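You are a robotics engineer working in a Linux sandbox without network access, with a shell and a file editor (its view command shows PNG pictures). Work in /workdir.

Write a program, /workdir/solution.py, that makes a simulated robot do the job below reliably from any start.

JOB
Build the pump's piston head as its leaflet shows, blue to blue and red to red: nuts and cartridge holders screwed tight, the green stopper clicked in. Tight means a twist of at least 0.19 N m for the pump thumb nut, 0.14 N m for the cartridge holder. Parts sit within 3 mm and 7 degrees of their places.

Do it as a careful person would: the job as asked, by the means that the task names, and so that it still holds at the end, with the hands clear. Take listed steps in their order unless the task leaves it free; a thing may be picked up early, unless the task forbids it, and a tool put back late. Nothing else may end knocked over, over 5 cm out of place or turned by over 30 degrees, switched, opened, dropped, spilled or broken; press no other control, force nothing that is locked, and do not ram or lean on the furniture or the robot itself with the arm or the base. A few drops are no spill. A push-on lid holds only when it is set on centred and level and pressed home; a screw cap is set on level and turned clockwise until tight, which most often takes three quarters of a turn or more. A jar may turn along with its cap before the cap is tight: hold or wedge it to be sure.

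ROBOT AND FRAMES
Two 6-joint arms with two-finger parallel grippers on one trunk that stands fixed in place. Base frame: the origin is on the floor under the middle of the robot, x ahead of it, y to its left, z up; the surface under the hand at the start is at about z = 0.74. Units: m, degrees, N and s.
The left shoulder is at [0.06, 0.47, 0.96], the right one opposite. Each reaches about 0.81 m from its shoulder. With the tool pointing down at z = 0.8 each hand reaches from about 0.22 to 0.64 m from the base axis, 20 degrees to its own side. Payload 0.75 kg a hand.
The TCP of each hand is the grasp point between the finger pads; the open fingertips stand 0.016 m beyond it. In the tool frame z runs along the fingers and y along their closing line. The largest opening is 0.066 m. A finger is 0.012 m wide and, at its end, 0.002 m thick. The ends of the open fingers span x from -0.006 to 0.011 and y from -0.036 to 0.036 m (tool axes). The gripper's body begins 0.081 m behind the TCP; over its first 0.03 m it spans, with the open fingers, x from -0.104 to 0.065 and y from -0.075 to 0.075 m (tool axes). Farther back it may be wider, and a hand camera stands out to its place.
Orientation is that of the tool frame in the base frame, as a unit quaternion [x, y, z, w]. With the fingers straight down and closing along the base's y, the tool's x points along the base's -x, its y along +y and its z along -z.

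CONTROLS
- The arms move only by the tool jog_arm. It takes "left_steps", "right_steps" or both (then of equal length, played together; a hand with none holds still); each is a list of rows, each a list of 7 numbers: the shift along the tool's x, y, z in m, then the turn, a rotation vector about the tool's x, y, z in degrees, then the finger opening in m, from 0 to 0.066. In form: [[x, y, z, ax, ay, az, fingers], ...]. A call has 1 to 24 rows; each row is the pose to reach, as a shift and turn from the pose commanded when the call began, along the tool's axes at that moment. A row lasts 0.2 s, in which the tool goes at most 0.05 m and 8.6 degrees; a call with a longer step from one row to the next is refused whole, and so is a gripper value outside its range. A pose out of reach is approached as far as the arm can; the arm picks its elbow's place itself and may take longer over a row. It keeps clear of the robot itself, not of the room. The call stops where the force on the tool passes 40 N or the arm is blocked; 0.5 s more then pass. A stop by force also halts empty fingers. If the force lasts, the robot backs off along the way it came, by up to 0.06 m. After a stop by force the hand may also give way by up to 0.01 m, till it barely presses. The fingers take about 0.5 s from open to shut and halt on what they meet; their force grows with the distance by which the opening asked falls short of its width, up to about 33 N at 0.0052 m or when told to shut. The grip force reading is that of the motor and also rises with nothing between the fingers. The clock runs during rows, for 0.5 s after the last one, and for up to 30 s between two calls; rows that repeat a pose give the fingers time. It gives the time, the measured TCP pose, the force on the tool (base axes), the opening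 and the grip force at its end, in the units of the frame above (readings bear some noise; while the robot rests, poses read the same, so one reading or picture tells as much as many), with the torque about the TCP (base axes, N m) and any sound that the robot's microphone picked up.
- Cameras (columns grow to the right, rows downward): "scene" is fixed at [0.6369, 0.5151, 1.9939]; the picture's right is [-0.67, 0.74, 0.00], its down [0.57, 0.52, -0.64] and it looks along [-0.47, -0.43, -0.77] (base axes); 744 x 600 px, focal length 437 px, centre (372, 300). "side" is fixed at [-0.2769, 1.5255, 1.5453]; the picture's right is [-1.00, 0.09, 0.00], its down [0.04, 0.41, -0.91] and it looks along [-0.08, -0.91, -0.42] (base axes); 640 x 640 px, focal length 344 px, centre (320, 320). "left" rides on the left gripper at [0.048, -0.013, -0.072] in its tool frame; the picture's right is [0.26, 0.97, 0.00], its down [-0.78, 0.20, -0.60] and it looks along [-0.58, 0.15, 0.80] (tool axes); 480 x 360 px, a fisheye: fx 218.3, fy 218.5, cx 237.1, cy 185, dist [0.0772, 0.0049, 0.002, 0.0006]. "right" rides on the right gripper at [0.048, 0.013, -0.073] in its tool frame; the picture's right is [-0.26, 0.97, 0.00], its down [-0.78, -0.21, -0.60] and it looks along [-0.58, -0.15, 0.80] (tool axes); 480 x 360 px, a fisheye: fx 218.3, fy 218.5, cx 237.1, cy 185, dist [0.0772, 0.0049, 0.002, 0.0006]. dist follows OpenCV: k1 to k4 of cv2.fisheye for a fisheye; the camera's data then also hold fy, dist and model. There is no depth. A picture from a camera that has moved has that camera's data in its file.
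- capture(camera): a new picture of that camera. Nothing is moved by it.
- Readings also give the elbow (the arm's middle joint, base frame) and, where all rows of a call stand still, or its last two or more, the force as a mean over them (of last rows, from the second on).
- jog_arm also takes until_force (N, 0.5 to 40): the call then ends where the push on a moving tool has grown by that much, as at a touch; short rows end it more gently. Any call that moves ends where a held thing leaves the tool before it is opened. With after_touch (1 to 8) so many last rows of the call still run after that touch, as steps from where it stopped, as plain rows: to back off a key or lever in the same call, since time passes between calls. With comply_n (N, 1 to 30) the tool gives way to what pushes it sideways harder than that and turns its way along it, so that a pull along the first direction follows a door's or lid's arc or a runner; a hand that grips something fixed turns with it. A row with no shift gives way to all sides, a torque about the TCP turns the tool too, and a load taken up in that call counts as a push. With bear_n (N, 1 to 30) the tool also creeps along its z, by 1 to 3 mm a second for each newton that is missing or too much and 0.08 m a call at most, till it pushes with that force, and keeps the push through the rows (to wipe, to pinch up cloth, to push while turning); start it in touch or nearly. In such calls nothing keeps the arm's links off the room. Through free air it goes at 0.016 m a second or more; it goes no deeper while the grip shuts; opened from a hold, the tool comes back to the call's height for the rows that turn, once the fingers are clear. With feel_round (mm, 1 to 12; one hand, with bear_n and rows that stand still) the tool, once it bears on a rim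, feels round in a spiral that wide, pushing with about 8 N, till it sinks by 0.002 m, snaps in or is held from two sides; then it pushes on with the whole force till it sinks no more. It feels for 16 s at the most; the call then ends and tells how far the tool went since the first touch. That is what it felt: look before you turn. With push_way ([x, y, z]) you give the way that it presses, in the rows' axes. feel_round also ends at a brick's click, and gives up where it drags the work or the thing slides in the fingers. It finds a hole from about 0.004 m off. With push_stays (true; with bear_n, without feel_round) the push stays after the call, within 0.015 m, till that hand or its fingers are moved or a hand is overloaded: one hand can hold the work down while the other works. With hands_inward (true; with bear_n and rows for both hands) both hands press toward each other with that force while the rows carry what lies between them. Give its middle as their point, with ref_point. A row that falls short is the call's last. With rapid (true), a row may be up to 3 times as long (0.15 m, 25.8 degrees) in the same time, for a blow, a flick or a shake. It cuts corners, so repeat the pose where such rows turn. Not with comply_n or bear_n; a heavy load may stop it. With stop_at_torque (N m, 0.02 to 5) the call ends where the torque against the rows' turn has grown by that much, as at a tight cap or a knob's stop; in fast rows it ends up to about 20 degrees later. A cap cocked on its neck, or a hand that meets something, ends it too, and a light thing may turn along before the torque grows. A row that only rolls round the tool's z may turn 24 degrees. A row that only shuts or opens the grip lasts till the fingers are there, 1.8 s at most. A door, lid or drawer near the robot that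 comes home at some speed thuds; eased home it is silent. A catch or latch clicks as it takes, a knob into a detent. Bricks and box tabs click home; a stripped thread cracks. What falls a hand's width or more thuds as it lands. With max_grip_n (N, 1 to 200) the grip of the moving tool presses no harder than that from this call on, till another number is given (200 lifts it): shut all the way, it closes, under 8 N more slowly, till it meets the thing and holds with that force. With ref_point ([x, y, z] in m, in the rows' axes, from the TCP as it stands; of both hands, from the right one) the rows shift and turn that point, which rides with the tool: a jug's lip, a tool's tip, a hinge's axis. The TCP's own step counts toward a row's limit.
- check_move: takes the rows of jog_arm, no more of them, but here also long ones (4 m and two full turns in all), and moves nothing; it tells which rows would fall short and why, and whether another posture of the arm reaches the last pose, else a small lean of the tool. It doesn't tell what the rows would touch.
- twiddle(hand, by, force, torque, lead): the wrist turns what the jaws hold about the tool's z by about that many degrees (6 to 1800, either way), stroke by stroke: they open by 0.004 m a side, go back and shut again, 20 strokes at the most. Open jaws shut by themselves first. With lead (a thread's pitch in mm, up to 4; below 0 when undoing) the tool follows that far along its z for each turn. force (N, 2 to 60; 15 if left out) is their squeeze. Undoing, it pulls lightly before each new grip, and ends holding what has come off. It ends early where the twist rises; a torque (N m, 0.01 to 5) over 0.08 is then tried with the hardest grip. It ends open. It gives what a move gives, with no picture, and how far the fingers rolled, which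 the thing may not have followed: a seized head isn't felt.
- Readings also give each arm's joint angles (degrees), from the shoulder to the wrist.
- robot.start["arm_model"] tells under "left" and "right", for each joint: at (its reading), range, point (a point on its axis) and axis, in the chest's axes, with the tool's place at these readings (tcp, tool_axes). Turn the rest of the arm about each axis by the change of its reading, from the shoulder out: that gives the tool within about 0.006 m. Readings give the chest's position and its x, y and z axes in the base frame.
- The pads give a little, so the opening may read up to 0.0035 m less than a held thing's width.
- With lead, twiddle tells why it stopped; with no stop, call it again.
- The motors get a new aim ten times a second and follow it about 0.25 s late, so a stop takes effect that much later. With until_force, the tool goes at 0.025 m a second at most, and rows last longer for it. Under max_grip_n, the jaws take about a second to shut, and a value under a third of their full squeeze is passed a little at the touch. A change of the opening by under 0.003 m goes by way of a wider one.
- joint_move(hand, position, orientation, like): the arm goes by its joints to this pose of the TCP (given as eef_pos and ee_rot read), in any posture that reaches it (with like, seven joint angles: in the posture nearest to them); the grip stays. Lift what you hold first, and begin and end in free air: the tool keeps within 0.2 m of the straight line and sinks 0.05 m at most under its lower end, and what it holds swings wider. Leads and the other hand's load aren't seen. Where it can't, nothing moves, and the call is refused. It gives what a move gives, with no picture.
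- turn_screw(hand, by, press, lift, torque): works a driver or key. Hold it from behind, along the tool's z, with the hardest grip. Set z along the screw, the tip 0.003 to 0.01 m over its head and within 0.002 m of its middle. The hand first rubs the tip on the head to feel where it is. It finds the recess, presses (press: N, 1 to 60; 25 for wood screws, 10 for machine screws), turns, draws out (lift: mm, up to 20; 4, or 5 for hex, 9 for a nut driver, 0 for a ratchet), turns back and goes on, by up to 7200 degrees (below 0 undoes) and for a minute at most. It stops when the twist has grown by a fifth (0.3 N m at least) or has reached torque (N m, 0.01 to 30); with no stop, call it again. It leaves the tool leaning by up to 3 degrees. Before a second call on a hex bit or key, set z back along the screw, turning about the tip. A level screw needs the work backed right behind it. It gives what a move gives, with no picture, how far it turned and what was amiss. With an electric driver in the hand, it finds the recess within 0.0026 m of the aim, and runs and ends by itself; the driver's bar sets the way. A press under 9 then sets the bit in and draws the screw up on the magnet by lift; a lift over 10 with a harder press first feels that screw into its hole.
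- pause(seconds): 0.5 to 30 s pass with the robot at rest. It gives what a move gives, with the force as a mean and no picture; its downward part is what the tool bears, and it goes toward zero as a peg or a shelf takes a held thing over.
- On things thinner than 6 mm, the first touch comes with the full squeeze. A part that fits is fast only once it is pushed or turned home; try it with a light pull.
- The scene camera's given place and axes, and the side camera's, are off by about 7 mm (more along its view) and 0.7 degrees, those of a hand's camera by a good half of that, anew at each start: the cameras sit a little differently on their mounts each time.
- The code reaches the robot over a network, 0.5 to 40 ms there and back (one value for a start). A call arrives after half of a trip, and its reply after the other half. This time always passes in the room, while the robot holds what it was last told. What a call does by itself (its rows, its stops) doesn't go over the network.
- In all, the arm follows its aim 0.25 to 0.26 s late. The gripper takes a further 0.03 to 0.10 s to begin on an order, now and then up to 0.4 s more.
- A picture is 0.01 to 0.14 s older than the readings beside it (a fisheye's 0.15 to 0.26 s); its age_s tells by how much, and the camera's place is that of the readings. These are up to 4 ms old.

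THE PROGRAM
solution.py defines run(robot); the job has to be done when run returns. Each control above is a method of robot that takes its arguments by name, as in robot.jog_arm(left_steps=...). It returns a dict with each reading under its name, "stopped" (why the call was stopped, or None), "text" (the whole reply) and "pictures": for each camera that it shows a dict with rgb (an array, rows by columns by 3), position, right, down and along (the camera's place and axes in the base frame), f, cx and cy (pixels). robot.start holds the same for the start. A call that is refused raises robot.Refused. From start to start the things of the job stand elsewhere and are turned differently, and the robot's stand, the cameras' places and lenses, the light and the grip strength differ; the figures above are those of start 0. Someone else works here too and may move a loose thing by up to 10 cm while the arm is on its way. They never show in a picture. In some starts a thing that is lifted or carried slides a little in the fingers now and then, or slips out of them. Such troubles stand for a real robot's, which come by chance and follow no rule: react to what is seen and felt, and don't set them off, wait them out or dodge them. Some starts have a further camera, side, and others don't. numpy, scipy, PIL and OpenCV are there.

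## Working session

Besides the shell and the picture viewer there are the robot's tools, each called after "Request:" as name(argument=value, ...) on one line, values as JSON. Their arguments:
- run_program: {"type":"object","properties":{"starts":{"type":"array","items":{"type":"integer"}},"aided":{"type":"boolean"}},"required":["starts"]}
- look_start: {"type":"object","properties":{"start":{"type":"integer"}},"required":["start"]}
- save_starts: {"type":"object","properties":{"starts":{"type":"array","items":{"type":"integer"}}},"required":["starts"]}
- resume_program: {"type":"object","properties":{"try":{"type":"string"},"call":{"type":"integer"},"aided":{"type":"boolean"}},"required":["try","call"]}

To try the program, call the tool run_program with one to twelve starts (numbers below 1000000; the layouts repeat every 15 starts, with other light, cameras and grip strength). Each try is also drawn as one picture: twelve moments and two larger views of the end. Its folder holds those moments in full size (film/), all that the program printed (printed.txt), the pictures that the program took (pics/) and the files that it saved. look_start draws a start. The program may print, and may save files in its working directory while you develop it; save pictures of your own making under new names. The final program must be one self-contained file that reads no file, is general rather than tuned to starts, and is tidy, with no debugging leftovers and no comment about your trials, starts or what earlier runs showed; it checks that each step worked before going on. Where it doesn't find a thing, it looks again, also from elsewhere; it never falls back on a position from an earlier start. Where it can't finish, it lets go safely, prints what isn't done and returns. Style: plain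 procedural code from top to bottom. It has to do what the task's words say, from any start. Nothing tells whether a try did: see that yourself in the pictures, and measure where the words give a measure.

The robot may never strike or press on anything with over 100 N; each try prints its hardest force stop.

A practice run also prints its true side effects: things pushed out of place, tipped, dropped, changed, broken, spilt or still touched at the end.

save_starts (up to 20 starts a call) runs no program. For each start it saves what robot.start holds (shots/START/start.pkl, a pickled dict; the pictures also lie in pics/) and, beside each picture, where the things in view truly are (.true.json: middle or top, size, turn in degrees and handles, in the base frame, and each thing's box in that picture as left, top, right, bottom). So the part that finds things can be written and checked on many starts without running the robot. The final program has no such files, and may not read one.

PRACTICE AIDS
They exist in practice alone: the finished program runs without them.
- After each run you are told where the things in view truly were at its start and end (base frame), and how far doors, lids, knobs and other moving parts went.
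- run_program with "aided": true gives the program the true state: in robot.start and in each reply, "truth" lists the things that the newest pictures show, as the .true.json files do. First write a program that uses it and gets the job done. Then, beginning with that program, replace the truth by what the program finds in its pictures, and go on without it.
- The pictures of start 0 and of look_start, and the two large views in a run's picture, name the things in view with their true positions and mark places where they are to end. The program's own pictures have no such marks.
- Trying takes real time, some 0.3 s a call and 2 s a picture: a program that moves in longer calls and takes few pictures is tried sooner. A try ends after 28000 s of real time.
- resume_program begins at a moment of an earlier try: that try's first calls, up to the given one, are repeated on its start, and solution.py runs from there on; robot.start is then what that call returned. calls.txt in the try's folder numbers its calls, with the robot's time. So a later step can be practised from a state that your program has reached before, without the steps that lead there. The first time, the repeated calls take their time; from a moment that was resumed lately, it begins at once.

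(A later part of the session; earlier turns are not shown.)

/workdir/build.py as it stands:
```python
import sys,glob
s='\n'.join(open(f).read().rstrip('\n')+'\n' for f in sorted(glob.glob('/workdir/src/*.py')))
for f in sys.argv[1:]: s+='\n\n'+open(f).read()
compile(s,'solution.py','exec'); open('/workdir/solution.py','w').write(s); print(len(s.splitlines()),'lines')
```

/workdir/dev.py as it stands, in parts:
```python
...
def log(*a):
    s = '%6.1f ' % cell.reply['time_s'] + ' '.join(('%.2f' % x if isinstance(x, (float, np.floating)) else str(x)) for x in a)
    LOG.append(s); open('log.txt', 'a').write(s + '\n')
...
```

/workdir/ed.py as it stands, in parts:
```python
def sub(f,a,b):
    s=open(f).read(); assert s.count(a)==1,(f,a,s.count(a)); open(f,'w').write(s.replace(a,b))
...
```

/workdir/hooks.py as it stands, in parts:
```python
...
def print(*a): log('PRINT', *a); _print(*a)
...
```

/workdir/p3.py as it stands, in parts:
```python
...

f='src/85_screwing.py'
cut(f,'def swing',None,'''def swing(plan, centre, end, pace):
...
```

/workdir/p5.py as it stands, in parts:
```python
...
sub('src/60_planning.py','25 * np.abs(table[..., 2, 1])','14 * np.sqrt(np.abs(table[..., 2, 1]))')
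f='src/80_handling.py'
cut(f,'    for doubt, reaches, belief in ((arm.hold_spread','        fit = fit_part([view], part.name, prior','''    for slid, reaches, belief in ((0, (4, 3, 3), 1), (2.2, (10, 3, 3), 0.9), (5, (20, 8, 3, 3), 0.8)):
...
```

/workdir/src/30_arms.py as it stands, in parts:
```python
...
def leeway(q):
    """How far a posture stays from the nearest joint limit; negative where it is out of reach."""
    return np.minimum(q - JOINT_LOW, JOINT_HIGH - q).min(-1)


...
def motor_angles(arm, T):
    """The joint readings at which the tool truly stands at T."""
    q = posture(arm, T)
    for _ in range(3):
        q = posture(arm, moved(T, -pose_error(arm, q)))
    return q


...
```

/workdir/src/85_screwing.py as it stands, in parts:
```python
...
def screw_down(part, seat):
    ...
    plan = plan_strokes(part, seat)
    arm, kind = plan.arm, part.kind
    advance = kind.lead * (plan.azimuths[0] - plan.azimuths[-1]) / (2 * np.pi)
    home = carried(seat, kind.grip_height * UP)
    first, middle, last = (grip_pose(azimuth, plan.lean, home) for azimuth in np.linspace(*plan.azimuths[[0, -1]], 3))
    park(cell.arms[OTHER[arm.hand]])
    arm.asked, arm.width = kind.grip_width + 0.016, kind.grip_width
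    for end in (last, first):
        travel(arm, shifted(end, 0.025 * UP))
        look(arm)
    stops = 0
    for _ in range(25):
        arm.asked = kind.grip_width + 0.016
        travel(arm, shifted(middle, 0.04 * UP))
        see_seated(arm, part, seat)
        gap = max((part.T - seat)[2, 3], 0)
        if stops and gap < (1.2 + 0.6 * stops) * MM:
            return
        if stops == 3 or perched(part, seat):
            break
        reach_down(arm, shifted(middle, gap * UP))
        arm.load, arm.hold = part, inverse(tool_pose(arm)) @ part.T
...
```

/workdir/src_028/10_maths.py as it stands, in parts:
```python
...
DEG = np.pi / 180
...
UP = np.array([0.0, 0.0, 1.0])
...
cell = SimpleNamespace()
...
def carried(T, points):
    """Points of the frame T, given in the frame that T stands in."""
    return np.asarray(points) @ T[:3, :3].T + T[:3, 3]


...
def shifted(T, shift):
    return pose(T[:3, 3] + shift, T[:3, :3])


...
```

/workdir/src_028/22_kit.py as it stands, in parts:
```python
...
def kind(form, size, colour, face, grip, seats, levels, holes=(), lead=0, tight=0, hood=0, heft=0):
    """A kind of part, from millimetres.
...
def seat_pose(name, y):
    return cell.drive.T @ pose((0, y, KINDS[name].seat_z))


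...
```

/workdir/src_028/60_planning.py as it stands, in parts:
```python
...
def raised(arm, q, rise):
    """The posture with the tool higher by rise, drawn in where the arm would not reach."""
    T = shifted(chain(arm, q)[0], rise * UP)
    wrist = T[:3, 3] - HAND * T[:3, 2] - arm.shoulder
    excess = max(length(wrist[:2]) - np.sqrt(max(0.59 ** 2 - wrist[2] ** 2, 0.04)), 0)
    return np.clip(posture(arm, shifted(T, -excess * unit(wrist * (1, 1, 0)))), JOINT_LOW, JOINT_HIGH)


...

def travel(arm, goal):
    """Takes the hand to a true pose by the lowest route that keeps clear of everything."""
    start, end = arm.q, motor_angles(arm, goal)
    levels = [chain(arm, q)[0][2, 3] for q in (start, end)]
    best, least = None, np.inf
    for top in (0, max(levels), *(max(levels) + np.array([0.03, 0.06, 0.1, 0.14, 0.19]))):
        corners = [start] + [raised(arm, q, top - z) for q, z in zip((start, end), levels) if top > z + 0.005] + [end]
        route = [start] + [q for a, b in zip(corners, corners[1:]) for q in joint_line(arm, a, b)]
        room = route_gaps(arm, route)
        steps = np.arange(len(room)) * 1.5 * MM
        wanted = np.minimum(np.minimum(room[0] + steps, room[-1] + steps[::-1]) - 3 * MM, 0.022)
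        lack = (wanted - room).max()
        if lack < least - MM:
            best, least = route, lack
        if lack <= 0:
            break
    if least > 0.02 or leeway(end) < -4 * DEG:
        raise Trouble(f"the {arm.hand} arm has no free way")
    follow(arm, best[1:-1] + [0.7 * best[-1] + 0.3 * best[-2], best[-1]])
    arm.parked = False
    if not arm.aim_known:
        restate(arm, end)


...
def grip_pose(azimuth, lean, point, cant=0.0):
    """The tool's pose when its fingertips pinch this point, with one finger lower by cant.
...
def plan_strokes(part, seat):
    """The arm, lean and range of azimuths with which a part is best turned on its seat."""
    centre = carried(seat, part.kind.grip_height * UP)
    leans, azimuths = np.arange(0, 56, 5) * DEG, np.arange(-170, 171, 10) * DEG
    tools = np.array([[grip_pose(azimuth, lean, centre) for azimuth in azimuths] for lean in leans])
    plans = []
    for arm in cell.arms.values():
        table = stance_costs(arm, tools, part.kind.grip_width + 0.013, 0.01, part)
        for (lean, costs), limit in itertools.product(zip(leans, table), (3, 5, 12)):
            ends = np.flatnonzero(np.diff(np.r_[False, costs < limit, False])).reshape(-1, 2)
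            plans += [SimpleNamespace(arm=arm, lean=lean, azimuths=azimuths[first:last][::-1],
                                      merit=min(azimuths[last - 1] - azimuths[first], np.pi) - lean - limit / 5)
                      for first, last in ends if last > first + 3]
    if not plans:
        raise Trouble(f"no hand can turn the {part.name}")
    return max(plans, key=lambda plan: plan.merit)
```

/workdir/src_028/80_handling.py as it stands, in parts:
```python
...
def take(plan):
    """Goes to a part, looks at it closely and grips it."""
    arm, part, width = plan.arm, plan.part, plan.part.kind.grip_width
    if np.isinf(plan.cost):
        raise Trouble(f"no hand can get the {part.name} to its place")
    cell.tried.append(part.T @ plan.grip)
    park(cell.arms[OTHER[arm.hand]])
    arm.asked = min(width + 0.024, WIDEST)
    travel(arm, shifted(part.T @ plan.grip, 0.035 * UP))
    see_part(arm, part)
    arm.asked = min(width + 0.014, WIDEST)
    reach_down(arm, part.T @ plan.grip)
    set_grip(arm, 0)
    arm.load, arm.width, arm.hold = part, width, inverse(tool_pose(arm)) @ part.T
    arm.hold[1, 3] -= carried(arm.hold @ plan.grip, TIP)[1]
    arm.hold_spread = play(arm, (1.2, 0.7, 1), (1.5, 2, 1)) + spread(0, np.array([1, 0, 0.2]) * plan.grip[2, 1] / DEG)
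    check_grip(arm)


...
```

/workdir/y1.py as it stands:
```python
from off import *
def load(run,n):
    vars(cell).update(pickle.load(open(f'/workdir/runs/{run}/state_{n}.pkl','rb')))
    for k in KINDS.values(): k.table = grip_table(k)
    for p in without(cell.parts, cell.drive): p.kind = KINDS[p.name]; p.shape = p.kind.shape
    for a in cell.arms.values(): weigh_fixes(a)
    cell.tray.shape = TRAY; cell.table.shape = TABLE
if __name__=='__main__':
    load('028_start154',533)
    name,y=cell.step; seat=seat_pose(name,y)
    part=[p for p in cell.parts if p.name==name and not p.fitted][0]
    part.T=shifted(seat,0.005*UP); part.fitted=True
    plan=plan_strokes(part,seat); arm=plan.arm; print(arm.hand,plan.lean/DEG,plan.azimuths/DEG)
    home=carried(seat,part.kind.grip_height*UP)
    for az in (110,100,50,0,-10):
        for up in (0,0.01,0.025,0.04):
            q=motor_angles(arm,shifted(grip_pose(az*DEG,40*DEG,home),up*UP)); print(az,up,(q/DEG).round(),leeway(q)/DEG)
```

```bash
cd /workdir; grep -A28 STROKES runs/029_start164/log.txt | cut -c1-220
```

```text
 669.3 STROKES right 45.00 [80.  0.] lags [-0.09  0.1   0.01 -0.28]
 687.6   SEATED thumb nut v6 cam 0.77/491 fits 0.28/0.22 0.30/0.24 0.86/0.72 0.32/0.28 0.86/0.66 [ 0.05 -0.27  6.01  0.16  0.38  0.  ]
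 689.4    glide [-0.63 -0.76 -2.39 -0.59  0.43 -0.16] F [-2.4 -2.3  3.3] w 41.6
 692.6     regrip [1.14 2.04 4.1 ] [-12.7  -8.5   0.8] dq [-0.05 -0.23 -0.02 -0.06  0.04 -0.24] q-aim [ 0.19  0.47  0.97 -0.39 -0.22  0.1 ] way [-1.  1. -1.  1.  1. -1.]
 696.8    stroke quick 0.19 False tw 0.29 off [ 3.07 -0.65  3.41] turned 80 F [-17.3 -22.1   1.9] w 23.4
 700.9     regrip [1.39 3.2  4.53] [-16.5 -11.4  -0.5] dq [ 0.01  0.08 -0.71 -0.24  0.35  0.17] q-aim [ 0.25  0.78  0.28 -0.57  0.09  0.5 ] way [-1.  1. -1.  1.  1. -1.]
 705.1    stroke quick 0.19 False tw 0.21 off [ 3.84 -1.05  4.09] turned 80 F [-14.1 -18.8   1. ] w 23.7
 709.5     regrip [1.26 2.93 4.39] [-16.9  -9.1   0.5] dq [-0.05  0.07 -0.62  0.01  0.39 -0.12] q-aim [ 0.19  0.77  0.38 -0.33  0.14  0.21] way [-1.  1. -1.  1.  1. -1.]
 713.6    stroke quick 0.19 False tw 0.24 off [ 3.57 -0.7   3.79] turned 80 F [-15.2 -20.6   1.1] w 24.6
 718.0     regrip [1.48 2.91 4.03] [-9.  -6.   2.3] dq [-0.04  0.12 -0.66 -0.12  0.35 -0.05] q-aim [ 0.21  0.81  0.33 -0.46  0.09  0.28] way [-1.  1. -1.  1.  1. -1.]
 722.2    stroke quick 0.19 False tw 0.23 off [ 3.24 -0.62  3.45] turned 80 F [-11.8 -16.2   1.8] w 25.0
 726.4     regrip [1.24 2.97 5.21] [-14.3  -8.6  -0.1] dq [-0.05 -0.04 -0.53  0.05  0.35 -0.02] q-aim [ 0.19  0.66  0.46 -0.29  0.09  0.31] way [-1.  1. -1.  1.  1. -1.]
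 730.6    stroke quick 0.19 False tw 0.24 off [ 4.18 -0.85  4.75] turned 80 F [-15.1 -20.4   0.6] w 24.3
 734.9     regrip [1.24 3.   5.87] [-2.4 -2.2  3.4] dq [-0.06  0.11 -1.02 -0.2   0.8   0.26] q-aim [ 0.18  0.81 -0.03 -0.54  0.54  0.59] way [-1.  1. -1.  1.  1. -1.]
 738.7    stroke quick 0.19 False tw 0.29 off [ 3.6  -0.62  5.82] turned 80 F [-15.  -20.1   2.1] w 23.0
 743.6     regrip [1.46 2.5  5.26] [-16.9 -10.4   0.2] dq [-0.05 -0.11 -0.46 -0.17  0.31 -0.03] q-aim [ 0.19  0.59  0.53 -0.51  0.05  0.3 ] way [-1.  1. -1.  1.  1. -1.]
 747.7    stroke quick 0.19 False tw 0.25 off [ 3.58 -0.76  4.63] turned 81 F [-15.4 -19.7   2.3] w 23.4
 752.1     regrip [1.48 2.85 5.18] [-12.8  -7.    0.7] dq [-0.04 -0.14 -0.31  0.03  0.1   0.  ] q-aim [ 0.2   0.56  0.68 -0.31 -0.15  0.34] way [-1.  1. -1.  1.  1. -1.]
 756.3    stroke quick 0.19 False tw 0.23 off [ 3.35 -0.51  4.55] turned 81 F [-15.  -19.9   1.8] w 24.3
 760.6     regrip [1.44 3.13 5.03] [-16.6  -9.9   1. ] dq [ 0.02  0.02 -0.7  -0.31  0.35  0.42] q-aim [ 0.26  0.72  0.29 -0.64  0.09  0.75] way [-1.  1. -1.  1.  1. -1.]
 764.8    stroke quick 0.19 False tw 0.23 off [ 3.47 -0.58  4.51] turned 81 F [-14.7 -18.8   1.7] w 25.0
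 769.2     regrip [1.44 3.12 5.83] [-15.6 -10.1   0.8] dq [ 0.03 -0.07 -0.7  -0.42  0.37  0.44] q-aim [ 0.28  0.63  0.29 -0.75  0.12  0.77] way [-1.  1. -1.  1.  1. -1.]
 773.4    stroke quick 0.19 False tw 0.21 off [ 5.01 -0.87  5.64] turned 80 F [ -9.  -14.8   0.7] w 24.0
 778.0     regrip [1.48 2.12 4.35] [-16.4  -9.6   0.4] dq [-0.06 -0.28  0.09  0.03 -0.15 -0.29] q-aim [ 0.18  0.42  1.08 -0.3  -0.4   0.04] way [-1.  1. -1.  1.  1. -1.]
 782.2    stroke quick 0.19 False tw 0.27 off [ 2.9  -0.54  3.83] turned 80 F [-17.  -20.1   1.2] w 23.0
 786.4     regrip [1.82 4.03 4.73] [-15.9 -10.4   2. ] dq [ 0.07  0.32 -1.23 -0.43  0.51  0.39] q-aim [ 0.31  1.02 -0.24 -0.77  0.26  0.72] way [-1.  1. -1.  1.  1. -1.]
 790.5    stroke quick 0.19 False tw 0.25 off [ 4.27 -0.62  4.34] turned 80 F [-15.  -19.2  -0.5] w 24.3
 794.9     regrip [1.62 3.37 5.5 ] [-16.3 -10.9   1.5] dq [-0.03  0.06 -0.76 -0.05  0.38  0.29] q-aim [ 0.21  0.75  0.23 -0.39  0.12  0.62] way [-1.  1. -1.  1.  1. -1.]
 798.7    stroke quick 0.19 False tw 0.26 off [ 3.67 -0.53  4.97] turned 80 F [-15.9 -21.    1.7] w 25.0
```

```bash
cd /workdir; sed -i 's/part.kind.grip_width + 0.013, 0.01, part)/part.kind.grip_width + 0.013, 0.03, part)/' src/60_planning.py; cat > y3.py <<'EOF'
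from y1 import *
import re
for run in sorted(glob.glob('runs/028_start*')+glob.glob('runs/024_start*'),key=lambda r:int(r.split('start')[1])%15):
    L=open(run+'/log.txt').read(); out=[]
    for n,name in re.findall(r'STATE (\d+)\n.* FIT (thumb nut|cartridge holder)',L):
        load(run[5:],int(n)); name,y=cell.step; seat=seat_pose(name,y)
        part=[p for p in cell.parts if p.name==name and not p.fitted][0]
        part.T=shifted(seat,0.005*UP); part.fitted=True
        try: plan=plan_strokes(part,seat)
        except Trouble: out.append('NONE'); continue
        arm=plan.arm; home=carried(seat,part.kind.grip_height*UP)
        lw=min(leeway(motor_angles(arm,shifted(grip_pose(az,plan.lean,home),up*UP))) for az,up in ((plan.azimuths[0],.025),(plan.azimuths[-1],.025),(plan.azimuths.mean(),.04)))
        out.append('%s%.0f %4.0f..%4.0f m%4.1f lw%3.0f |'%(arm.hand[0],plan.lean/DEG,*plan.azimuths[[0,-1]]/DEG,plan.merit,lw/DEG))
    print(run[-8:],int(run.split('start')[1])%15,*out)
EOF
time python3 y3.py
```

```text
start150 0 l25   20..-110 m 1.2 lw  3 | r25  110.. -20 m 1.2 lw  1 | l35   10..-100 m 0.7 lw  8 | r35  100.. -10 m 0.7 lw  6 |
_start90 0 l25   20..-110 m 1.2 lw  3 | r25  110.. -20 m 1.2 lw  1 | l35   10..-100 m 0.7 lw  8 | r35  100.. -10 m 0.7 lw  6 |
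start151 1 l30   20..-110 m 1.1 lw  2 | r35  110.. -30 m 1.2 lw  2 | l35   10..-100 m 0.7 lw  3 | r35  100.. -10 m 0.7 lw  6 |
start152 2 l30   40..-110 m 1.5 lw  3 | l50   10.. -90 m 0.3 lw  6 | l35   30..-100 m 1.1 lw  7 | l30    0.. -80 m 0.3 lw  8 |
_start92 2 l30   40..-110 m 1.5 lw  3 | l50   10.. -90 m 0.3 lw  6 | l35   30..-100 m 1.1 lw  6 | l30    0.. -80 m 0.3 lw  8 |
start153 3 l30   30..-100 m 1.1 lw  5 | r50   90..   0 m 0.1 lw  6 | l40   20..-100 m 0.8 lw  2 | l30  -20.. -70 m-0.3 lw  2 |
_start93 3 l30   30..-100 m 1.1 lw  6 | r45   90..   0 m 0.2 lw  2 | l40   20..-100 m 0.8 lw  3 | l30  -20.. -70 m-0.3 lw  3 |
start154 4 l30   20..-110 m 1.1 lw  3 | r25  110.. -20 m 1.2 lw  2 | l35   10..-100 m 0.7 lw  4 | r35  100.. -10 m 0.7 lw  7 |
_start79 4 l30   20..-110 m 1.1 lw  4 | r25  110.. -20 m 1.2 lw  2 | l35   10..-100 m 0.7 lw  4 | r35  100.. -10 m 0.7 lw  6 |
start155 5 l35   10.. -90 m 0.5 lw  5 | r45  100.. -20 m 0.7 lw  5 | l50   10.. -90 m 0.3 lw  4 | r45   90..   0 m 0.2 lw  6 |
_start95 5 l35   10.. -90 m 0.5 lw  5 | r45  100.. -20 m 0.7 lw  4 | l50   10.. -90 m 0.3 lw  4 | r45   90..   0 m 0.2 lw  6 |
start156 6 r50   80..   0 m-0.1 lw  4 | r35   90.. -30 m 0.9 lw  7 | r45   80.. -10 m 0.2 lw  7 | r35   80.. -10 m 0.4 lw  8 |
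_start96 6 r50   80..   0 m-0.1 lw  5 | r35   90.. -30 m 0.9 lw  8 | r45   80.. -10 m 0.2 lw  7 | r35   80.. -10 m 0.4 lw  8 |
start157 7 l30   20..-110 m 1.1 lw  4 | r35  110.. -30 m 1.2 lw  3 | l35   10..-100 m 0.7 lw  4 | r35  100.. -10 m 0.7 lw  7 |
_start82 7 l30   20..-110 m 1.1 lw  3 | r35  110.. -30 m 1.2 lw  3 | l35   10..-100 m 0.7 lw  4 | r35  100.. -10 m 0.7 lw  6 |
start159 9 l35   10..-100 m 0.7 lw  2 | r0  170..-120 m 2.5 lw  1 | r45  110.. -20 m 0.9 lw  2 | r25  110.. -30 m 1.4 lw  3 |
_start99 9 l35   10..-100 m 0.7 lw  2 | r0  170..-120 m 2.5 lw -0 | r35  100.. -10 m 0.7 lw  8 | r20  110.. -20 m 1.3 lw  2 |
start160 10 l35   10.. -90 m 0.5 lw  5 | r40  100.. -10 m 0.6 lw  1 | l50   10.. -90 m 0.3 lw  5 | r45   90..   0 m 0.2 lw  6 |
start100 10 l40   20.. -90 m 0.6 lw -0 | r40  100.. -10 m 0.6 lw  1 | l50   10.. -90 m 0.3 lw  5 | r45   90..   0 m 0.2 lw  7 |
_start87 12 l30   30..-110 m 1.3 lw  1 | r30  110.. -30 m 1.3 lw  2 | l35   10..-100 m 0.7 lw  8 | r35  100.. -10 m 0.7 lw  8 |
start163 13 l45    0.. -90 m 0.2 lw  7 | r25  100.. -30 m 1.2 lw  2 | r45   90.. -10 m 0.4 lw  2 | r30   90.. -10 m 0.6 lw  4 |
start103 13 l45    0.. -90 m 0.2 lw  7 | r25  100.. -30 m 1.2 lw  1 | r45   90.. -10 m 0.4 lw  1 | r30   90.. -10 m 0.6 lw  4 |
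start164 14 l30   30..-100 m 1.1 lw  5 | r45   80..   0 m 0.0 lw  3 | l45   20..-100 m 0.7 lw  5 | r55   80..  10 m-0.3 lw  7 |
start104 14 l30   30..-100 m 1.1 lw  5 | r45   80..   0 m 0.0 lw  4 | l45   20..-100 m 0.7 lw  5 | r55   80..  10 m-0.3 lw  7 |
real	0m22.218s
user	0m32.396s
sys	0m0.156s
```

```bash
cd /workdir; python3 - <<'EOF'
from ed import *
sub('src/60_planning.py',"part.kind.grip_width + 0.013, 0.03, part)","part.kind.grip_width + 0.013, 0.018, part)")
sub('src/60_planning.py','''def travel(arm, goal):
    """Takes the hand to a true pose by the lowest route that keeps clear of everything."""
    start, end = arm.q, motor_angles(arm, goal)
''','''def travel(arm, goal, rise=0.0):
    """Takes the hand to a true pose, or by rise over it, on the lowest route that keeps clear of everything."""
    start, end = arm.q, motor_angles(arm, goal)
    if rise:
        end = raised(arm, end, rise)
''')
sub('src/85_screwing.py',"travel(arm, shifted(end, 0.025 * UP))","travel(arm, end, 0.025)")
sub('src/85_screwing.py',"travel(arm, shifted(middle, 0.04 * UP))","travel(arm, middle, 0.04)")
sub('src/80_handling.py',"travel(arm, shifted(part.T @ plan.grip, 0.035 * UP))","travel(arm, part.T @ plan.grip, 0.035)")
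EOF
python3 y3.py; cat src/10_maths.py src/45_looking.py src/50_finding.py
```

```text
start150 0 l30   30..-110 m 1.3 lw -0 | r25  110.. -20 m 1.2 lw  1 | l45   20..-110 m 0.9 lw  2 | r35  100.. -10 m 0.7 lw  6 |
_start90 0 l30   30..-110 m 1.3 lw -0 | r25  110.. -20 m 1.2 lw  1 | l45   20..-110 m 0.9 lw  1 | r35  100.. -10 m 0.7 lw  6 |
start151 1 l30   20..-110 m 1.1 lw  2 | r25  110.. -20 m 1.2 lw  0 | l35   10..-100 m 0.7 lw  3 | r35  100.. -10 m 0.7 lw  6 |
start152 2 l25   40..-110 m 1.6 lw  1 | l40    0.. -90 m 0.3 lw -1 | l30   30..-100 m 1.1 lw  2 | l30    0.. -80 m 0.3 lw  8 |
_start92 2 l25   40..-110 m 1.6 lw  1 | l50   10.. -90 m 0.3 lw  6 | l30   30..-100 m 1.1 lw  1 | l30    0.. -80 m 0.3 lw  8 |
start153 3 l25   30..-100 m 1.2 lw  0 | r45   90..   0 m 0.2 lw  2 | l40   20..-100 m 0.8 lw  2 | l35    0.. -80 m-0.2 lw -1 |
_start93 3 l25   30..-100 m 1.2 lw  1 | r45   90..   0 m 0.2 lw  2 | l40   20..-100 m 0.8 lw  3 | l35    0.. -80 m-0.2 lw -1 |
start154 4 l35   30..-110 m 1.2 lw -0 | r25  110.. -20 m 1.2 lw  2 | l35   10..-100 m 0.7 lw  4 | r35  100.. -10 m 0.7 lw  7 |
_start79 4 l25   20..-110 m 1.2 lw -1 | r25  110.. -20 m 1.2 lw  2 | l35   10..-100 m 0.7 lw  4 | r35  100.. -10 m 0.7 lw  6 |
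start155 5 l40   20.. -90 m 0.6 lw -1 | r45  100.. -20 m 0.7 lw  5 | l50   10.. -90 m 0.3 lw  4 | r45   90..   0 m 0.2 lw  6 |
_start95 5 l40   20.. -90 m 0.6 lw -1 | r45  100.. -20 m 0.7 lw  4 | l50   10.. -90 m 0.3 lw  4 | r45   90..   0 m 0.2 lw  6 |
start156 6 r50   80..   0 m-0.1 lw  4 | r30   90.. -30 m 1.0 lw  1 | r40   80.. -10 m 0.3 lw -1 | r30   80.. -10 m 0.4 lw -0 |
_start96 6 r50   80..   0 m-0.1 lw  5 | r30   90.. -30 m 1.0 lw  3 | r40   80.. -10 m 0.3 lw -1 | r30   80.. -10 m 0.4 lw -0 |
start157 7 l25   20..-110 m 1.2 lw -1 | r30  110.. -30 m 1.3 lw  0 | l35   10..-100 m 0.7 lw  4 | r35  100.. -10 m 0.7 lw  7 |
_start82 7 l30   20..-110 m 1.1 lw  3 | r25  110.. -20 m 1.2 lw  1 | l35   10..-100 m 0.7 lw  4 | r35  100.. -10 m 0.7 lw  6 |
start159 9 l35   10..-100 m 0.7 lw  2 | r0  170..-120 m 2.5 lw  1 | r45  110.. -20 m 0.9 lw  2 | r25  110.. -30 m 1.4 lw  3 |
_start99 9 l35   10..-100 m 0.7 lw  2 | r0  170..-120 m 2.5 lw -0 | r45  110.. -20 m 0.9 lw  2 | r25  110.. -30 m 1.4 lw  3 |
start160 10 l40   20.. -90 m 0.6 lw  0 | r45  100.. -20 m 0.7 lw  4 | l50   10.. -90 m 0.3 lw  5 | r40   90..   0 m 0.3 lw -2 |
start100 10 l40   20.. -90 m 0.6 lw -0 | r45  100.. -20 m 0.7 lw  5 | l45   10.. -90 m 0.4 lw -2 | r40   90..   0 m 0.3 lw -1 |
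_start87 12 l30   30..-110 m 1.3 lw  1 | r30  110.. -30 m 1.3 lw  2 | l45   20..-110 m 0.9 lw  2 | r30  100.. -10 m 0.8 lw  2 |
start163 13 l40    0.. -90 m 0.3 lw -1 | r25  100.. -30 m 1.2 lw  2 | r45   90.. -10 m 0.4 lw  2 | r30   90.. -10 m 0.6 lw  4 |
start103 13 l40    0.. -90 m 0.3 lw -1 | r25  100.. -30 m 1.2 lw  1 | r45   90.. -10 m 0.4 lw  1 | r30   90.. -10 m 0.6 lw  4 |
start164 14 l30   30..-100 m 1.1 lw  5 | r45   80..   0 m 0.0 lw  3 | l40   20..-100 m 0.8 lw -0 | l30  -20.. -70 m-0.3 lw -1 |
start104 14 l25   30..-100 m 1.2 lw -0 | r45   80..   0 m 0.0 lw  4 | l40   20..-100 m 0.8 lw -0 | l30  -20.. -70 m-0.3 lw  0 |
"""Builds the pump's piston head in the leaflet's order.

The hand cameras locate themselves on the kit tray's edges, which also teaches each arm where it
truly is. Every part is found, gripped with the lean that its place needs, looked at in the fingers,
set in and checked before the next one is fetched. Units are metres and radians, except where a
name or a comment says millimetres or degrees.
"""
import itertools
from types import SimpleNamespace

import cv2
import numpy as np
from scipy.linalg import block_diag
from scipy.spatial.transform import Rotation

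DEG = np.pi / 180
MM = 0.001
UP = np.array([0.0, 0.0, 1.0])
HANDS = ("left", "right")
OTHER = {"left": "right", "right": "left"}
SIDE = {"left": 1, "right": -1}

# What is known of the robot and of the things on the table; run() fills it in.
cell = SimpleNamespace()


class Trouble(Exception):
    """A step did not work out."""


# ---------------------------------------------------------------- poses

def rot_x(a):
    c, s = np.cos(a), np.sin(a)
    return np.array([[1, 0, 0], [0, c, -s], [0, s, c]])


def rot_y(a):
    c, s = np.cos(a), np.sin(a)
    return np.array([[c, 0, s], [0, 1, 0], [-s, 0, c]])


def rot_z(a):
    c, s = np.cos(a), np.sin(a)
    return np.array([[c, -s, 0], [s, c, 0], [0, 0, 1]])


def turn_matrix(vector):
    return cv2.Rodrigues(np.array(vector, float))[0]


def turn_vector(matrix):
    return Rotation.from_matrix(matrix).as_rotvec()


def pose(position=(0, 0, 0), axes=np.eye(3)):
    T = np.eye(4)
    T[:3, :3], T[:3, 3] = axes, position
    return T


def inverse(T):
    return pose(-T[:3, 3] @ T[:3, :3], T[:3, :3].T)


def carried(T, points):
    """Points of the frame T, given in the frame that T stands in."""
    return np.asarray(points) @ T[:3, :3].T + T[:3, 3]


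def within(T, points):
    """Points as the frame T sees them."""
    return (np.asarray(points) - T[:3, 3]) @ T[:3, :3]


def shifted(T, shift):
    return pose(T[:3, 3] + shift, T[:3, :3])


def moved(T, step):
    """T shifted by step[:3] and turned about its own origin by the vector step[3:]."""
    return pose(T[:3, 3] + step[:3], turn_matrix(step[3:]) @ T[:3, :3])


def step_between(start, end):
    return np.r_[end[:3, 3] - start[:3, 3], turn_vector(end[:3, :3] @ start[:3, :3].T)]


def heading(vector):
    return np.arctan2(vector[1], vector[0])


def wrapped(angle):
    return (angle + np.pi) % (2 * np.pi) - np.pi


def tilt(T):
    return np.arccos(np.clip(T[2, 2], -1, 1))


def length(vectors):
    return np.linalg.norm(vectors, axis=-1)


def unit(vectors):
    return vectors / (length(vectors)[..., None] + 1e-12)


def spread(mm, degrees):
    """Covariance of a pose step from its standard deviations."""
    return np.diag(np.r_[np.broadcast_to(mm, 3) * MM, np.broadcast_to(degrees, 3) * DEG] ** 2)


def respread(axes, covariance):
    """A covariance given along these axes, in the frame that they stand in."""
    both = np.kron(np.eye(2), axes)
    return both @ covariance @ both.T


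def spread_at(covariance, offset):
    """The covariance of a pose step, for a point that rides along at this offset."""
    lever = np.eye(6)
    lever[:3, 3:] = np.cross(np.eye(3), offset).T
    return lever @ covariance @ lever.T


def without(things, *unwanted):
    return [thing for thing in things if not any(thing is other for other in unwanted)]

# ---------------------------------------------------------------- looking

# One finger in the tool's frame, in millimetres, with y counted from its pad: sharp edges and two hulls.
FINGER_EDGES = np.array([[(6.65, 0.08, 15.76), (-1.41, 0, 15.58)], [(-1.41, 0, 15.58), (-22.96, 5.94, -44.49)],
                         [(7.98, 1.83, 16.96), (15.18, 16.98, -18.49)], [(2.11, 1.89, -2.36), (-15.93, 6.86, -52.57)],
                         [(2.11, 1.89, -2.36), (10.35, 6.14, -43.96)]])
FINGER_HULLS = [np.array([(7, 0, 16), (-2, 0, 16), (8.5, 2.5, 16), (-2, 2.5, 16), (18.5, 5.5, -38), (18.5, 26, -38),
                          (-25, 6, -48), (-25, 26, -40)]),
                np.array([(x, y, z) for y in (6, 26.5) for x, z in
                          ((18, -37), (25.5, -45), (27, -51), (24, -57), (19, -82), (-20, -82), (-26, -50))])]


def drawn_mount(hand):
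    """The camera's pose in the tool's frame by the drawing."""
    side = SIDE[hand]
    axes = np.array([(0.256 * side, 0.9666, 0), (-0.7754, 0.2053 * side, -0.5972), (-0.5772, 0.153 * side, 0.8021)])
    return pose((0.0483, -0.0122 * side, -0.0729), Rotation.from_matrix(axes.T).as_matrix())


def fit_mount(arm, pictures):
    """Finds how the camera sits on the hand from pictures of its wide open fingers, starting from many guesses."""
    lines = [(edge + (0, WIDEST / 2 / MM, 0)) * (1, side, 1) for edge in FINGER_EDGES for side in (-1, 1)]
    fingers = SimpleNamespace(T=np.eye(4), shape=shape(lines=lines))
    drawn, fits = drawn_mount(arm.hand), []
    views = [develop(picture, drawn) for picture in pictures]
    for offset in itertools.product(np.arange(-10, 11, 5) * MM, repeat=3):
        mount = drawn @ pose(offset)
        for reach in (20, 8, 3, 3):
            for view in views:
                view.C = mount
            sets = [(view, *visible_edges(view, [fingers], [], 5)[:2]) for view in views]
            step, _, merit = register(sets, mount[:3, 3], step_between(drawn, mount), spread(3.5, 0.3), reach)
            mount = moved(mount, -step)
        fits.append((merit.mean(), mount))
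    arm.mount = max(fits, key=lambda each: each[0])[1]


def hand_view(arm, picture):
    """A view of a hand's picture with the fingers masked, placed where the arm is taken to be."""
    view = develop(picture, arm.mount)
    fingers = np.zeros(view.clear.shape, np.uint8)
    for hull, side in itertools.product(FINGER_HULLS, (-1, 1)):
        corners = (hull * MM + (0, arm.opening / 2, 0)) * (1, side, 1)
        points = np.vstack([(corners[:, None] * share + corners * (1 - share)).reshape(-1, 3) for share in (0.25, 0.5)])
        cv2.fillConvexPoly(fingers, cv2.convexHull(project(view, points).round().astype(np.int32)), 1)
    view.clear *= 1 - cv2.dilate(fingers, np.ones((5, 5), np.uint8))
    tool = tool_pose(arm)
    view.arm, view.q, view.C = arm, arm.q, tool @ arm.mount
    view.spread = spread_at(pose_doubt(arm) + spread(0.35, 0.15), view.C[:3, 3] - tool[:3, 3])
    return view


def locate(view):
    """Fits a view to the tray and the pump's blocks. A good fit becomes a fix for its arm."""
    arm, prior, doubt = view.arm, view.C, view.spread
    reaches = (40, 16, 8, 3)[np.searchsorted((-2.5, -1.2), -np.sqrt(doubt[3:, 3:].trace()) / DEG):]
    landmarks = [cell.tray] + [part for part in cell.parts if part.fitted and len(part.shape.boxes)]
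    fit_camera(view, landmarks, without(cell.parts, *landmarks), 2 * doubt, reaches)
    view.located = view.match > 0.45 and view.support > 25
    if not view.located:
        view.C, view.spread = prior, doubt
        return
    tool = view.C @ inverse(arm.mount)
    arm.fixes.append(SimpleNamespace(q=view.q, error=step_between(chain(arm, view.q)[0], tool),
                                     spread=spread_at(view.spread, tool[:3, 3] - view.C[:3, 3]) + spread(0.15, 0.08)))
    weigh_fixes(arm)


def balance(view):
    """Sets view.tint (hue, saturation and value, with the table's grey as white) and view.dots (dark spots)."""
    places = plan_grid((-0.24, -0.5), (0.11, 0.5), 0.01)
    pixels = project(view, floor_points(places))
    expected = np.where(on_tray(places)[..., None], TRAY_COLOUR, 1)
    ratios = (sample(view.image, pixels) / expected)[sample(view.clear, pixels) > 0.99]
    white = np.median(ratios, axis=0) if len(ratios) else view.image.mean((0, 1))
    view.tint = cv2.cvtColor((view.image / white).astype(np.float32), cv2.COLOR_RGB2HSV)
    filled = cv2.morphologyEx(view.tint[..., 2], cv2.MORPH_CLOSE, cv2.getStructuringElement(cv2.MORPH_ELLIPSE, (13, 13)))
    view.dots = cv2.dilate(1 - view.tint[..., 2] / (filled + 0.01), np.ones((3, 3)))


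def look(arm):
    """Takes a picture with a hand's camera and locates it."""
    view = hand_view(arm, cell.robot.capture(camera=arm.hand)["pictures"][arm.hand])
    for each in cell.arms.values():
        if each.load:
            each.load.T = tool_pose(each) @ each.hold
    locate(view)
    balance(view)
    return view

# ---------------------------------------------------------------- finding things

def find_tray(views):
    """The tray's pose, roughly, from where the views show green on the table; None if they show too little."""
    pitch = 5 * MM
    places = plan_grid((0.1, -0.7), (0.95, 0.7), pitch)
    points = np.dstack([places, np.full(places.shape[:2], TRAY_FLOOR)])
    green, seen = 0, 0.5
    for view in views:
        pixels = project(view, points)
        colours, clear = sample(view.image, pixels), sample(view.clear, pixels)
        table = colours[(clear > 0.99) & (places[..., 0] > 0.28) & (np.abs(places[..., 1]) < 0.55)]
        r, g, b = np.moveaxis(colours / np.percentile(table, 80, axis=0), -1, 0)
        green, seen = green + clear * (((g > 1.14 * r) & (g > 0.97 * b)) - 0.3), seen + clear
    best, found = 0.15, None
    for yaw in np.arange(-30, 31) * DEG:
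        local = plan_grid((-0.4, -0.4), (0.401, 0.401), pitch) @ rot_z(yaw)[:2, :2]
        inside = ((local > TRAY_LOW) & (local < TRAY_HIGH)).all(-1)
        score = cv2.filter2D(green / seen, -1, inside / inside.sum(), borderType=cv2.BORDER_CONSTANT)
        if score.max() > best:
            best, found = score.max(), pose(points.reshape(-1, 3)[score.argmax()], rot_z(yaw))
    return found


def find_leaflet(views):
    """Fits the leaflet, which leans back behind the tray."""
    views = nearest_views(views, carried(cell.tray.T, (0.18, 0, 0.05)), 8)
    guesses = [cell.tray.T @ pose((0.16, y, -2 * MM), rot_y(28 * DEG)) for y in np.linspace(-0.2, 0.2, 9)]
    return max((fit_body(views, LEAFLET, guess, spread((20, 25, 1), (0.1, 1, 4)), [cell.drive], (24, 8, 3))
                for guess in guesses), key=lambda body: body.match)


def nearest_views(views, point, count=6):
    showing = [view for view in views if sample(view.clear, project(view, point)[None, None])[0, 0] > 0.99]
    return sorted(showing, key=lambda view: length(view.C[:3, 3] - point))[:count]


def coloured(view, colour):
    """1 where a view shows this colour, else 0."""
    (hue, saturation, value), (hues, saturations, values) = np.moveaxis(view.tint, -1, 0), colour
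    return view.clear * (((hue - hues[0]) % 360 <= hues[1] - hues[0]) & (value >= values[0]) & (value < values[1])
                         & (saturation >= saturations[0]) & (saturation < saturations[1]))


def colour_share(views, points, colour, blockers=()):
    """The share of these points' images that have the colour; a half if none is in sight."""
    hits, seen = 0.05, 0.1
    for view in views:
        pixels = project(view, points)[None]
        free = ~hidden(view.C[:3, 3], points, blockers)
        hits, seen = hits + sample(coloured(view, colour), pixels)[0] @ free, seen + sample(view.clear, pixels)[0] @ free
    return hits / seen


def inner_points(kind):
    """Points inside a part, which show its colour from all sides."""
    return np.array([(0.6 * kind.radius * np.cos(a), 0.6 * max(kind.radius, kind.long / 2) * np.sin(a), z)
                     for a in np.arange(8) * np.pi / 4 for z in kind.face * np.array([0.8, 1])])


def likely_places(views, kind, places, lying):
    """A map of how much each place looks like this kind of part, and the part's likely heading there."""
    points = floor_points(places, kind.radius + stand_heights(places) if lying else kind.face)
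    colour, dots, total = 0, 0, 1e-3
    for view in views:
        pixels, ray = project(view, points), view.C[:3, 3] - points
        weight = sample(view.clear, pixels) * (0.2 * ray[..., 2] / (ray ** 2).sum(-1)) ** 3
        colour, total = colour + weight * sample(coloured(view, kind.colour), pixels), total + weight
        dots = dots + weight * sample(view.dots, pixels)
    pitch = places[1, 0, 0] - places[0, 0, 0]
    half = np.array([kind.radius, (kind.height if lying else kind.long) / 2])
    size = (int(length(half) / pitch) + 7) * pitch
    yaws = np.arange(0, 180, 5 if kind.long else 15 if lying else 180) * DEG
    scores = []
    for yaw in yaws:
        local = plan_grid((-size, -size), (size + pitch / 2, size + pitch / 2), pitch) @ rot_z(yaw)[:2, :2]
        beyond = (np.abs(local) - half).max(-1) if half[1] else length(local) - kind.radius
        face, around = beyond < -MM, (beyond > 3 * MM) & (beyond < 9 * MM)
        contrast = 1 - cv2.filter2D(colour / total, -1, around / around.sum())
        if len(kind.holes) and not lying:
            holes = sum(length(local - (0, y)) < 2.1 * MM for y in kind.holes)
            contrast = 0.3 * contrast + np.clip(
                3 * cv2.filter2D(dots / total, -1, holes / holes.sum() - 1.5 * face / face.sum()), 0, 0.7)
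        scores.append(contrast * cv2.filter2D(colour / total, -1, face / face.sum()))
    return np.max(scores, 0), yaws[np.argmax(scores, 0)]


def resting_poses(kind, place, yaw, lying):
    """The ways in which a part may rest at a place, each with its spread."""
    level = pose(floor_points(place), cell.tray.T[:3, :3] @ rot_z(yaw))
    if lying:
        return [(level @ pose((rise + kind.radius) * UP, rot_x(side * np.pi / 2)) @ pose(-kind.height / 2 * UP),
                 spread((5, 5, 1.5), (3, 3, 8))) for side in (-1, 1) for rise in {0, stand_heights(place)}]
    if kind.long:
        return [(level @ pose(axes=rot_z(turn)), spread((3, 3, 1), (0.7, 0.7, 3))) for turn in (0, np.pi)]
    poses = [(level, spread((2.5, 2.5, 0.3), 0.2))]
    beyond = np.r_[place - TRAY_HIGH, TRAY_LOW - place]
    if abs(beyond.max()) < kind.radius + 5 * MM and kind.height < 2 * kind.radius:
        outward = rot_z(beyond.argmax() * np.pi / 2)
        poses += [(level @ pose((kind.height / 2 + 3 * MM) * UP, outward @ rot_y(lean * DEG)) @ pose(-kind.height / 2 * UP),
                   spread(2.5, 8)) for lean in (-12, 18, 38)]
    return poses


def fit_part(views, name, prior, covariance, blockers, reaches=(8, 3, 3)):
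    """A part fitted to views. Its quality tells how well edges and colour agree with them."""
    kind = KINDS[name]
    part = fit_body(views, kind.shape, prior, covariance, blockers, reaches)
    part.name, part.kind, part.fitted = name, kind, False
    part.colouring = colour_share(views, carried(part.T, inner_points(kind)), kind.colour, blockers)
    part.quality = part.match * (0.6 + 0.4 * part.colouring)
    return part


def fit_seated(views, name, seat, highest, blockers):
    """A part on its guide: straight, anywhere from its seat up to this height over it, or cocked at the entry."""
    kind = KINDS[name]
    doubt = spread((0.3, 0.3, 1.5), 0.4 if kind.long else 1)
    fits = [fit_part(views, name, shifted(seat, height * UP), doubt, blockers, (4, 3, 3))
            for height in np.arange(0, max(highest, 0) + 4 * MM, 3 * MM)]
    if not kind.long:
        fits.append(fit_part(views, name, shifted(seat, kind.entry * UP), spread(1.5, (8, 8, 1)), blockers, (16, 8, 3, 3)))
        fits[-1].quality -= 0.06
    return max(fits, key=lambda fit: fit.quality)


def dot_share(views, T):
    """How well the pump head's blue and red dots show where they would with the head at T."""
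    return np.mean([colour_share(views, carried(T, np.array([(-18.5, y, 33.5)]) * MM), colour)
                    for y, colour in ((25, BLUE), (-25, RED))])


def detect(views, name, lying=False):
    """The places where the views may show a part of this kind that is not yet known, best first."""
    kind, pitch = KINDS[name], 2 * MM
    places = plan_grid((-0.26, -0.58), (0.3, 0.58), pitch)
    score, yaws = likely_places(views, kind, places, lying)
    known, stout = [cell.leaflet, cell.tray] + cell.parts, kind.radius > 9 * MM
    middles = floor_points(places, (8 * MM if stout else 12 * MM) + lying * stand_heights(places))
    taken = gaps(np.dstack([middles, np.full(score.shape, stout * 5 * MM)]), known) < 0
    behind = within(cell.leaflet.T, floor_points(places))
    score[taken | ((behind[..., 0] > 0) & (np.abs(behind[..., 1]) < 0.21))] = 0
    candidates = [(place, 0, 0.6) for place in PISTON_STANDS if name == "piston" and not lying]
    while len(candidates) < 5 and score.max() > 0.12:
        best = np.unravel_index(score.argmax(), score.shape)
        candidates.append((places[best], yaws[best], score[best]))
        score[length(places - places[best]) < max(2 * kind.radius, lying * kind.height / 2)] = 0
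    found = []
    for place, yaw, likeness in candidates:
        near = nearest_views(views, floor_points(place, kind.face))
        fits = [fit_part(near, name, *each, known) for each in resting_poses(kind, place, yaw, lying)]
        part = max(fits, key=lambda fit: fit.quality * (1.15 if tilt(fit.T) < DEG else 1)
                   + (dot_share(near, fit.T) if name == "pump head" else 0))
        part.score = part.match * np.sqrt(part.colouring * likeness)
        found.append(part)
    return sorted(found, key=lambda part: -part.score)


def missing(name):
    """How many parts of this kind are not accounted for."""
    return len(KINDS[name].seats) - sum(part.name == name for part in cell.parts)


def take_stock(views):
    """Lists the loose parts that the views show: standing before lying ones, large and plain ones first."""
    cell.parts = [part for part in cell.parts if part.fitted]
    names = sorted(KINDS, key=lambda name: (not KINDS[name].long, KINDS[name].colour[1][0] == 0, -KINDS[name].height))
    pale_spots = SimpleNamespace(T=cell.tray.T, shape=PALE_SPOTS)
    for lying, name in itertools.product((False, True), names):
        kind = KINDS[name]
        if not missing(name) or (lying and kind.long):
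            continue
        for part in detect(views, name, lying):
            others = cell.parts + [pale_spots] * (lying and kind.colour == STEEL)
            apart = gaps(np.r_[carried(part.T, kind.height / 2 * UP), 0], others) > 4 * MM
            if missing(name) and apart and part.score > (0.45 if kind.long else 0.33):
                cell.parts.append(part)
```

```bash
cd /workdir; python3 build.py dev.py hooks.py; rm -rf src_030; cp -r src src_030; df -h /workdir | tail -1
```

```text
1938 lines
/dev/vda        252G  9.1G   73G  12% /
```

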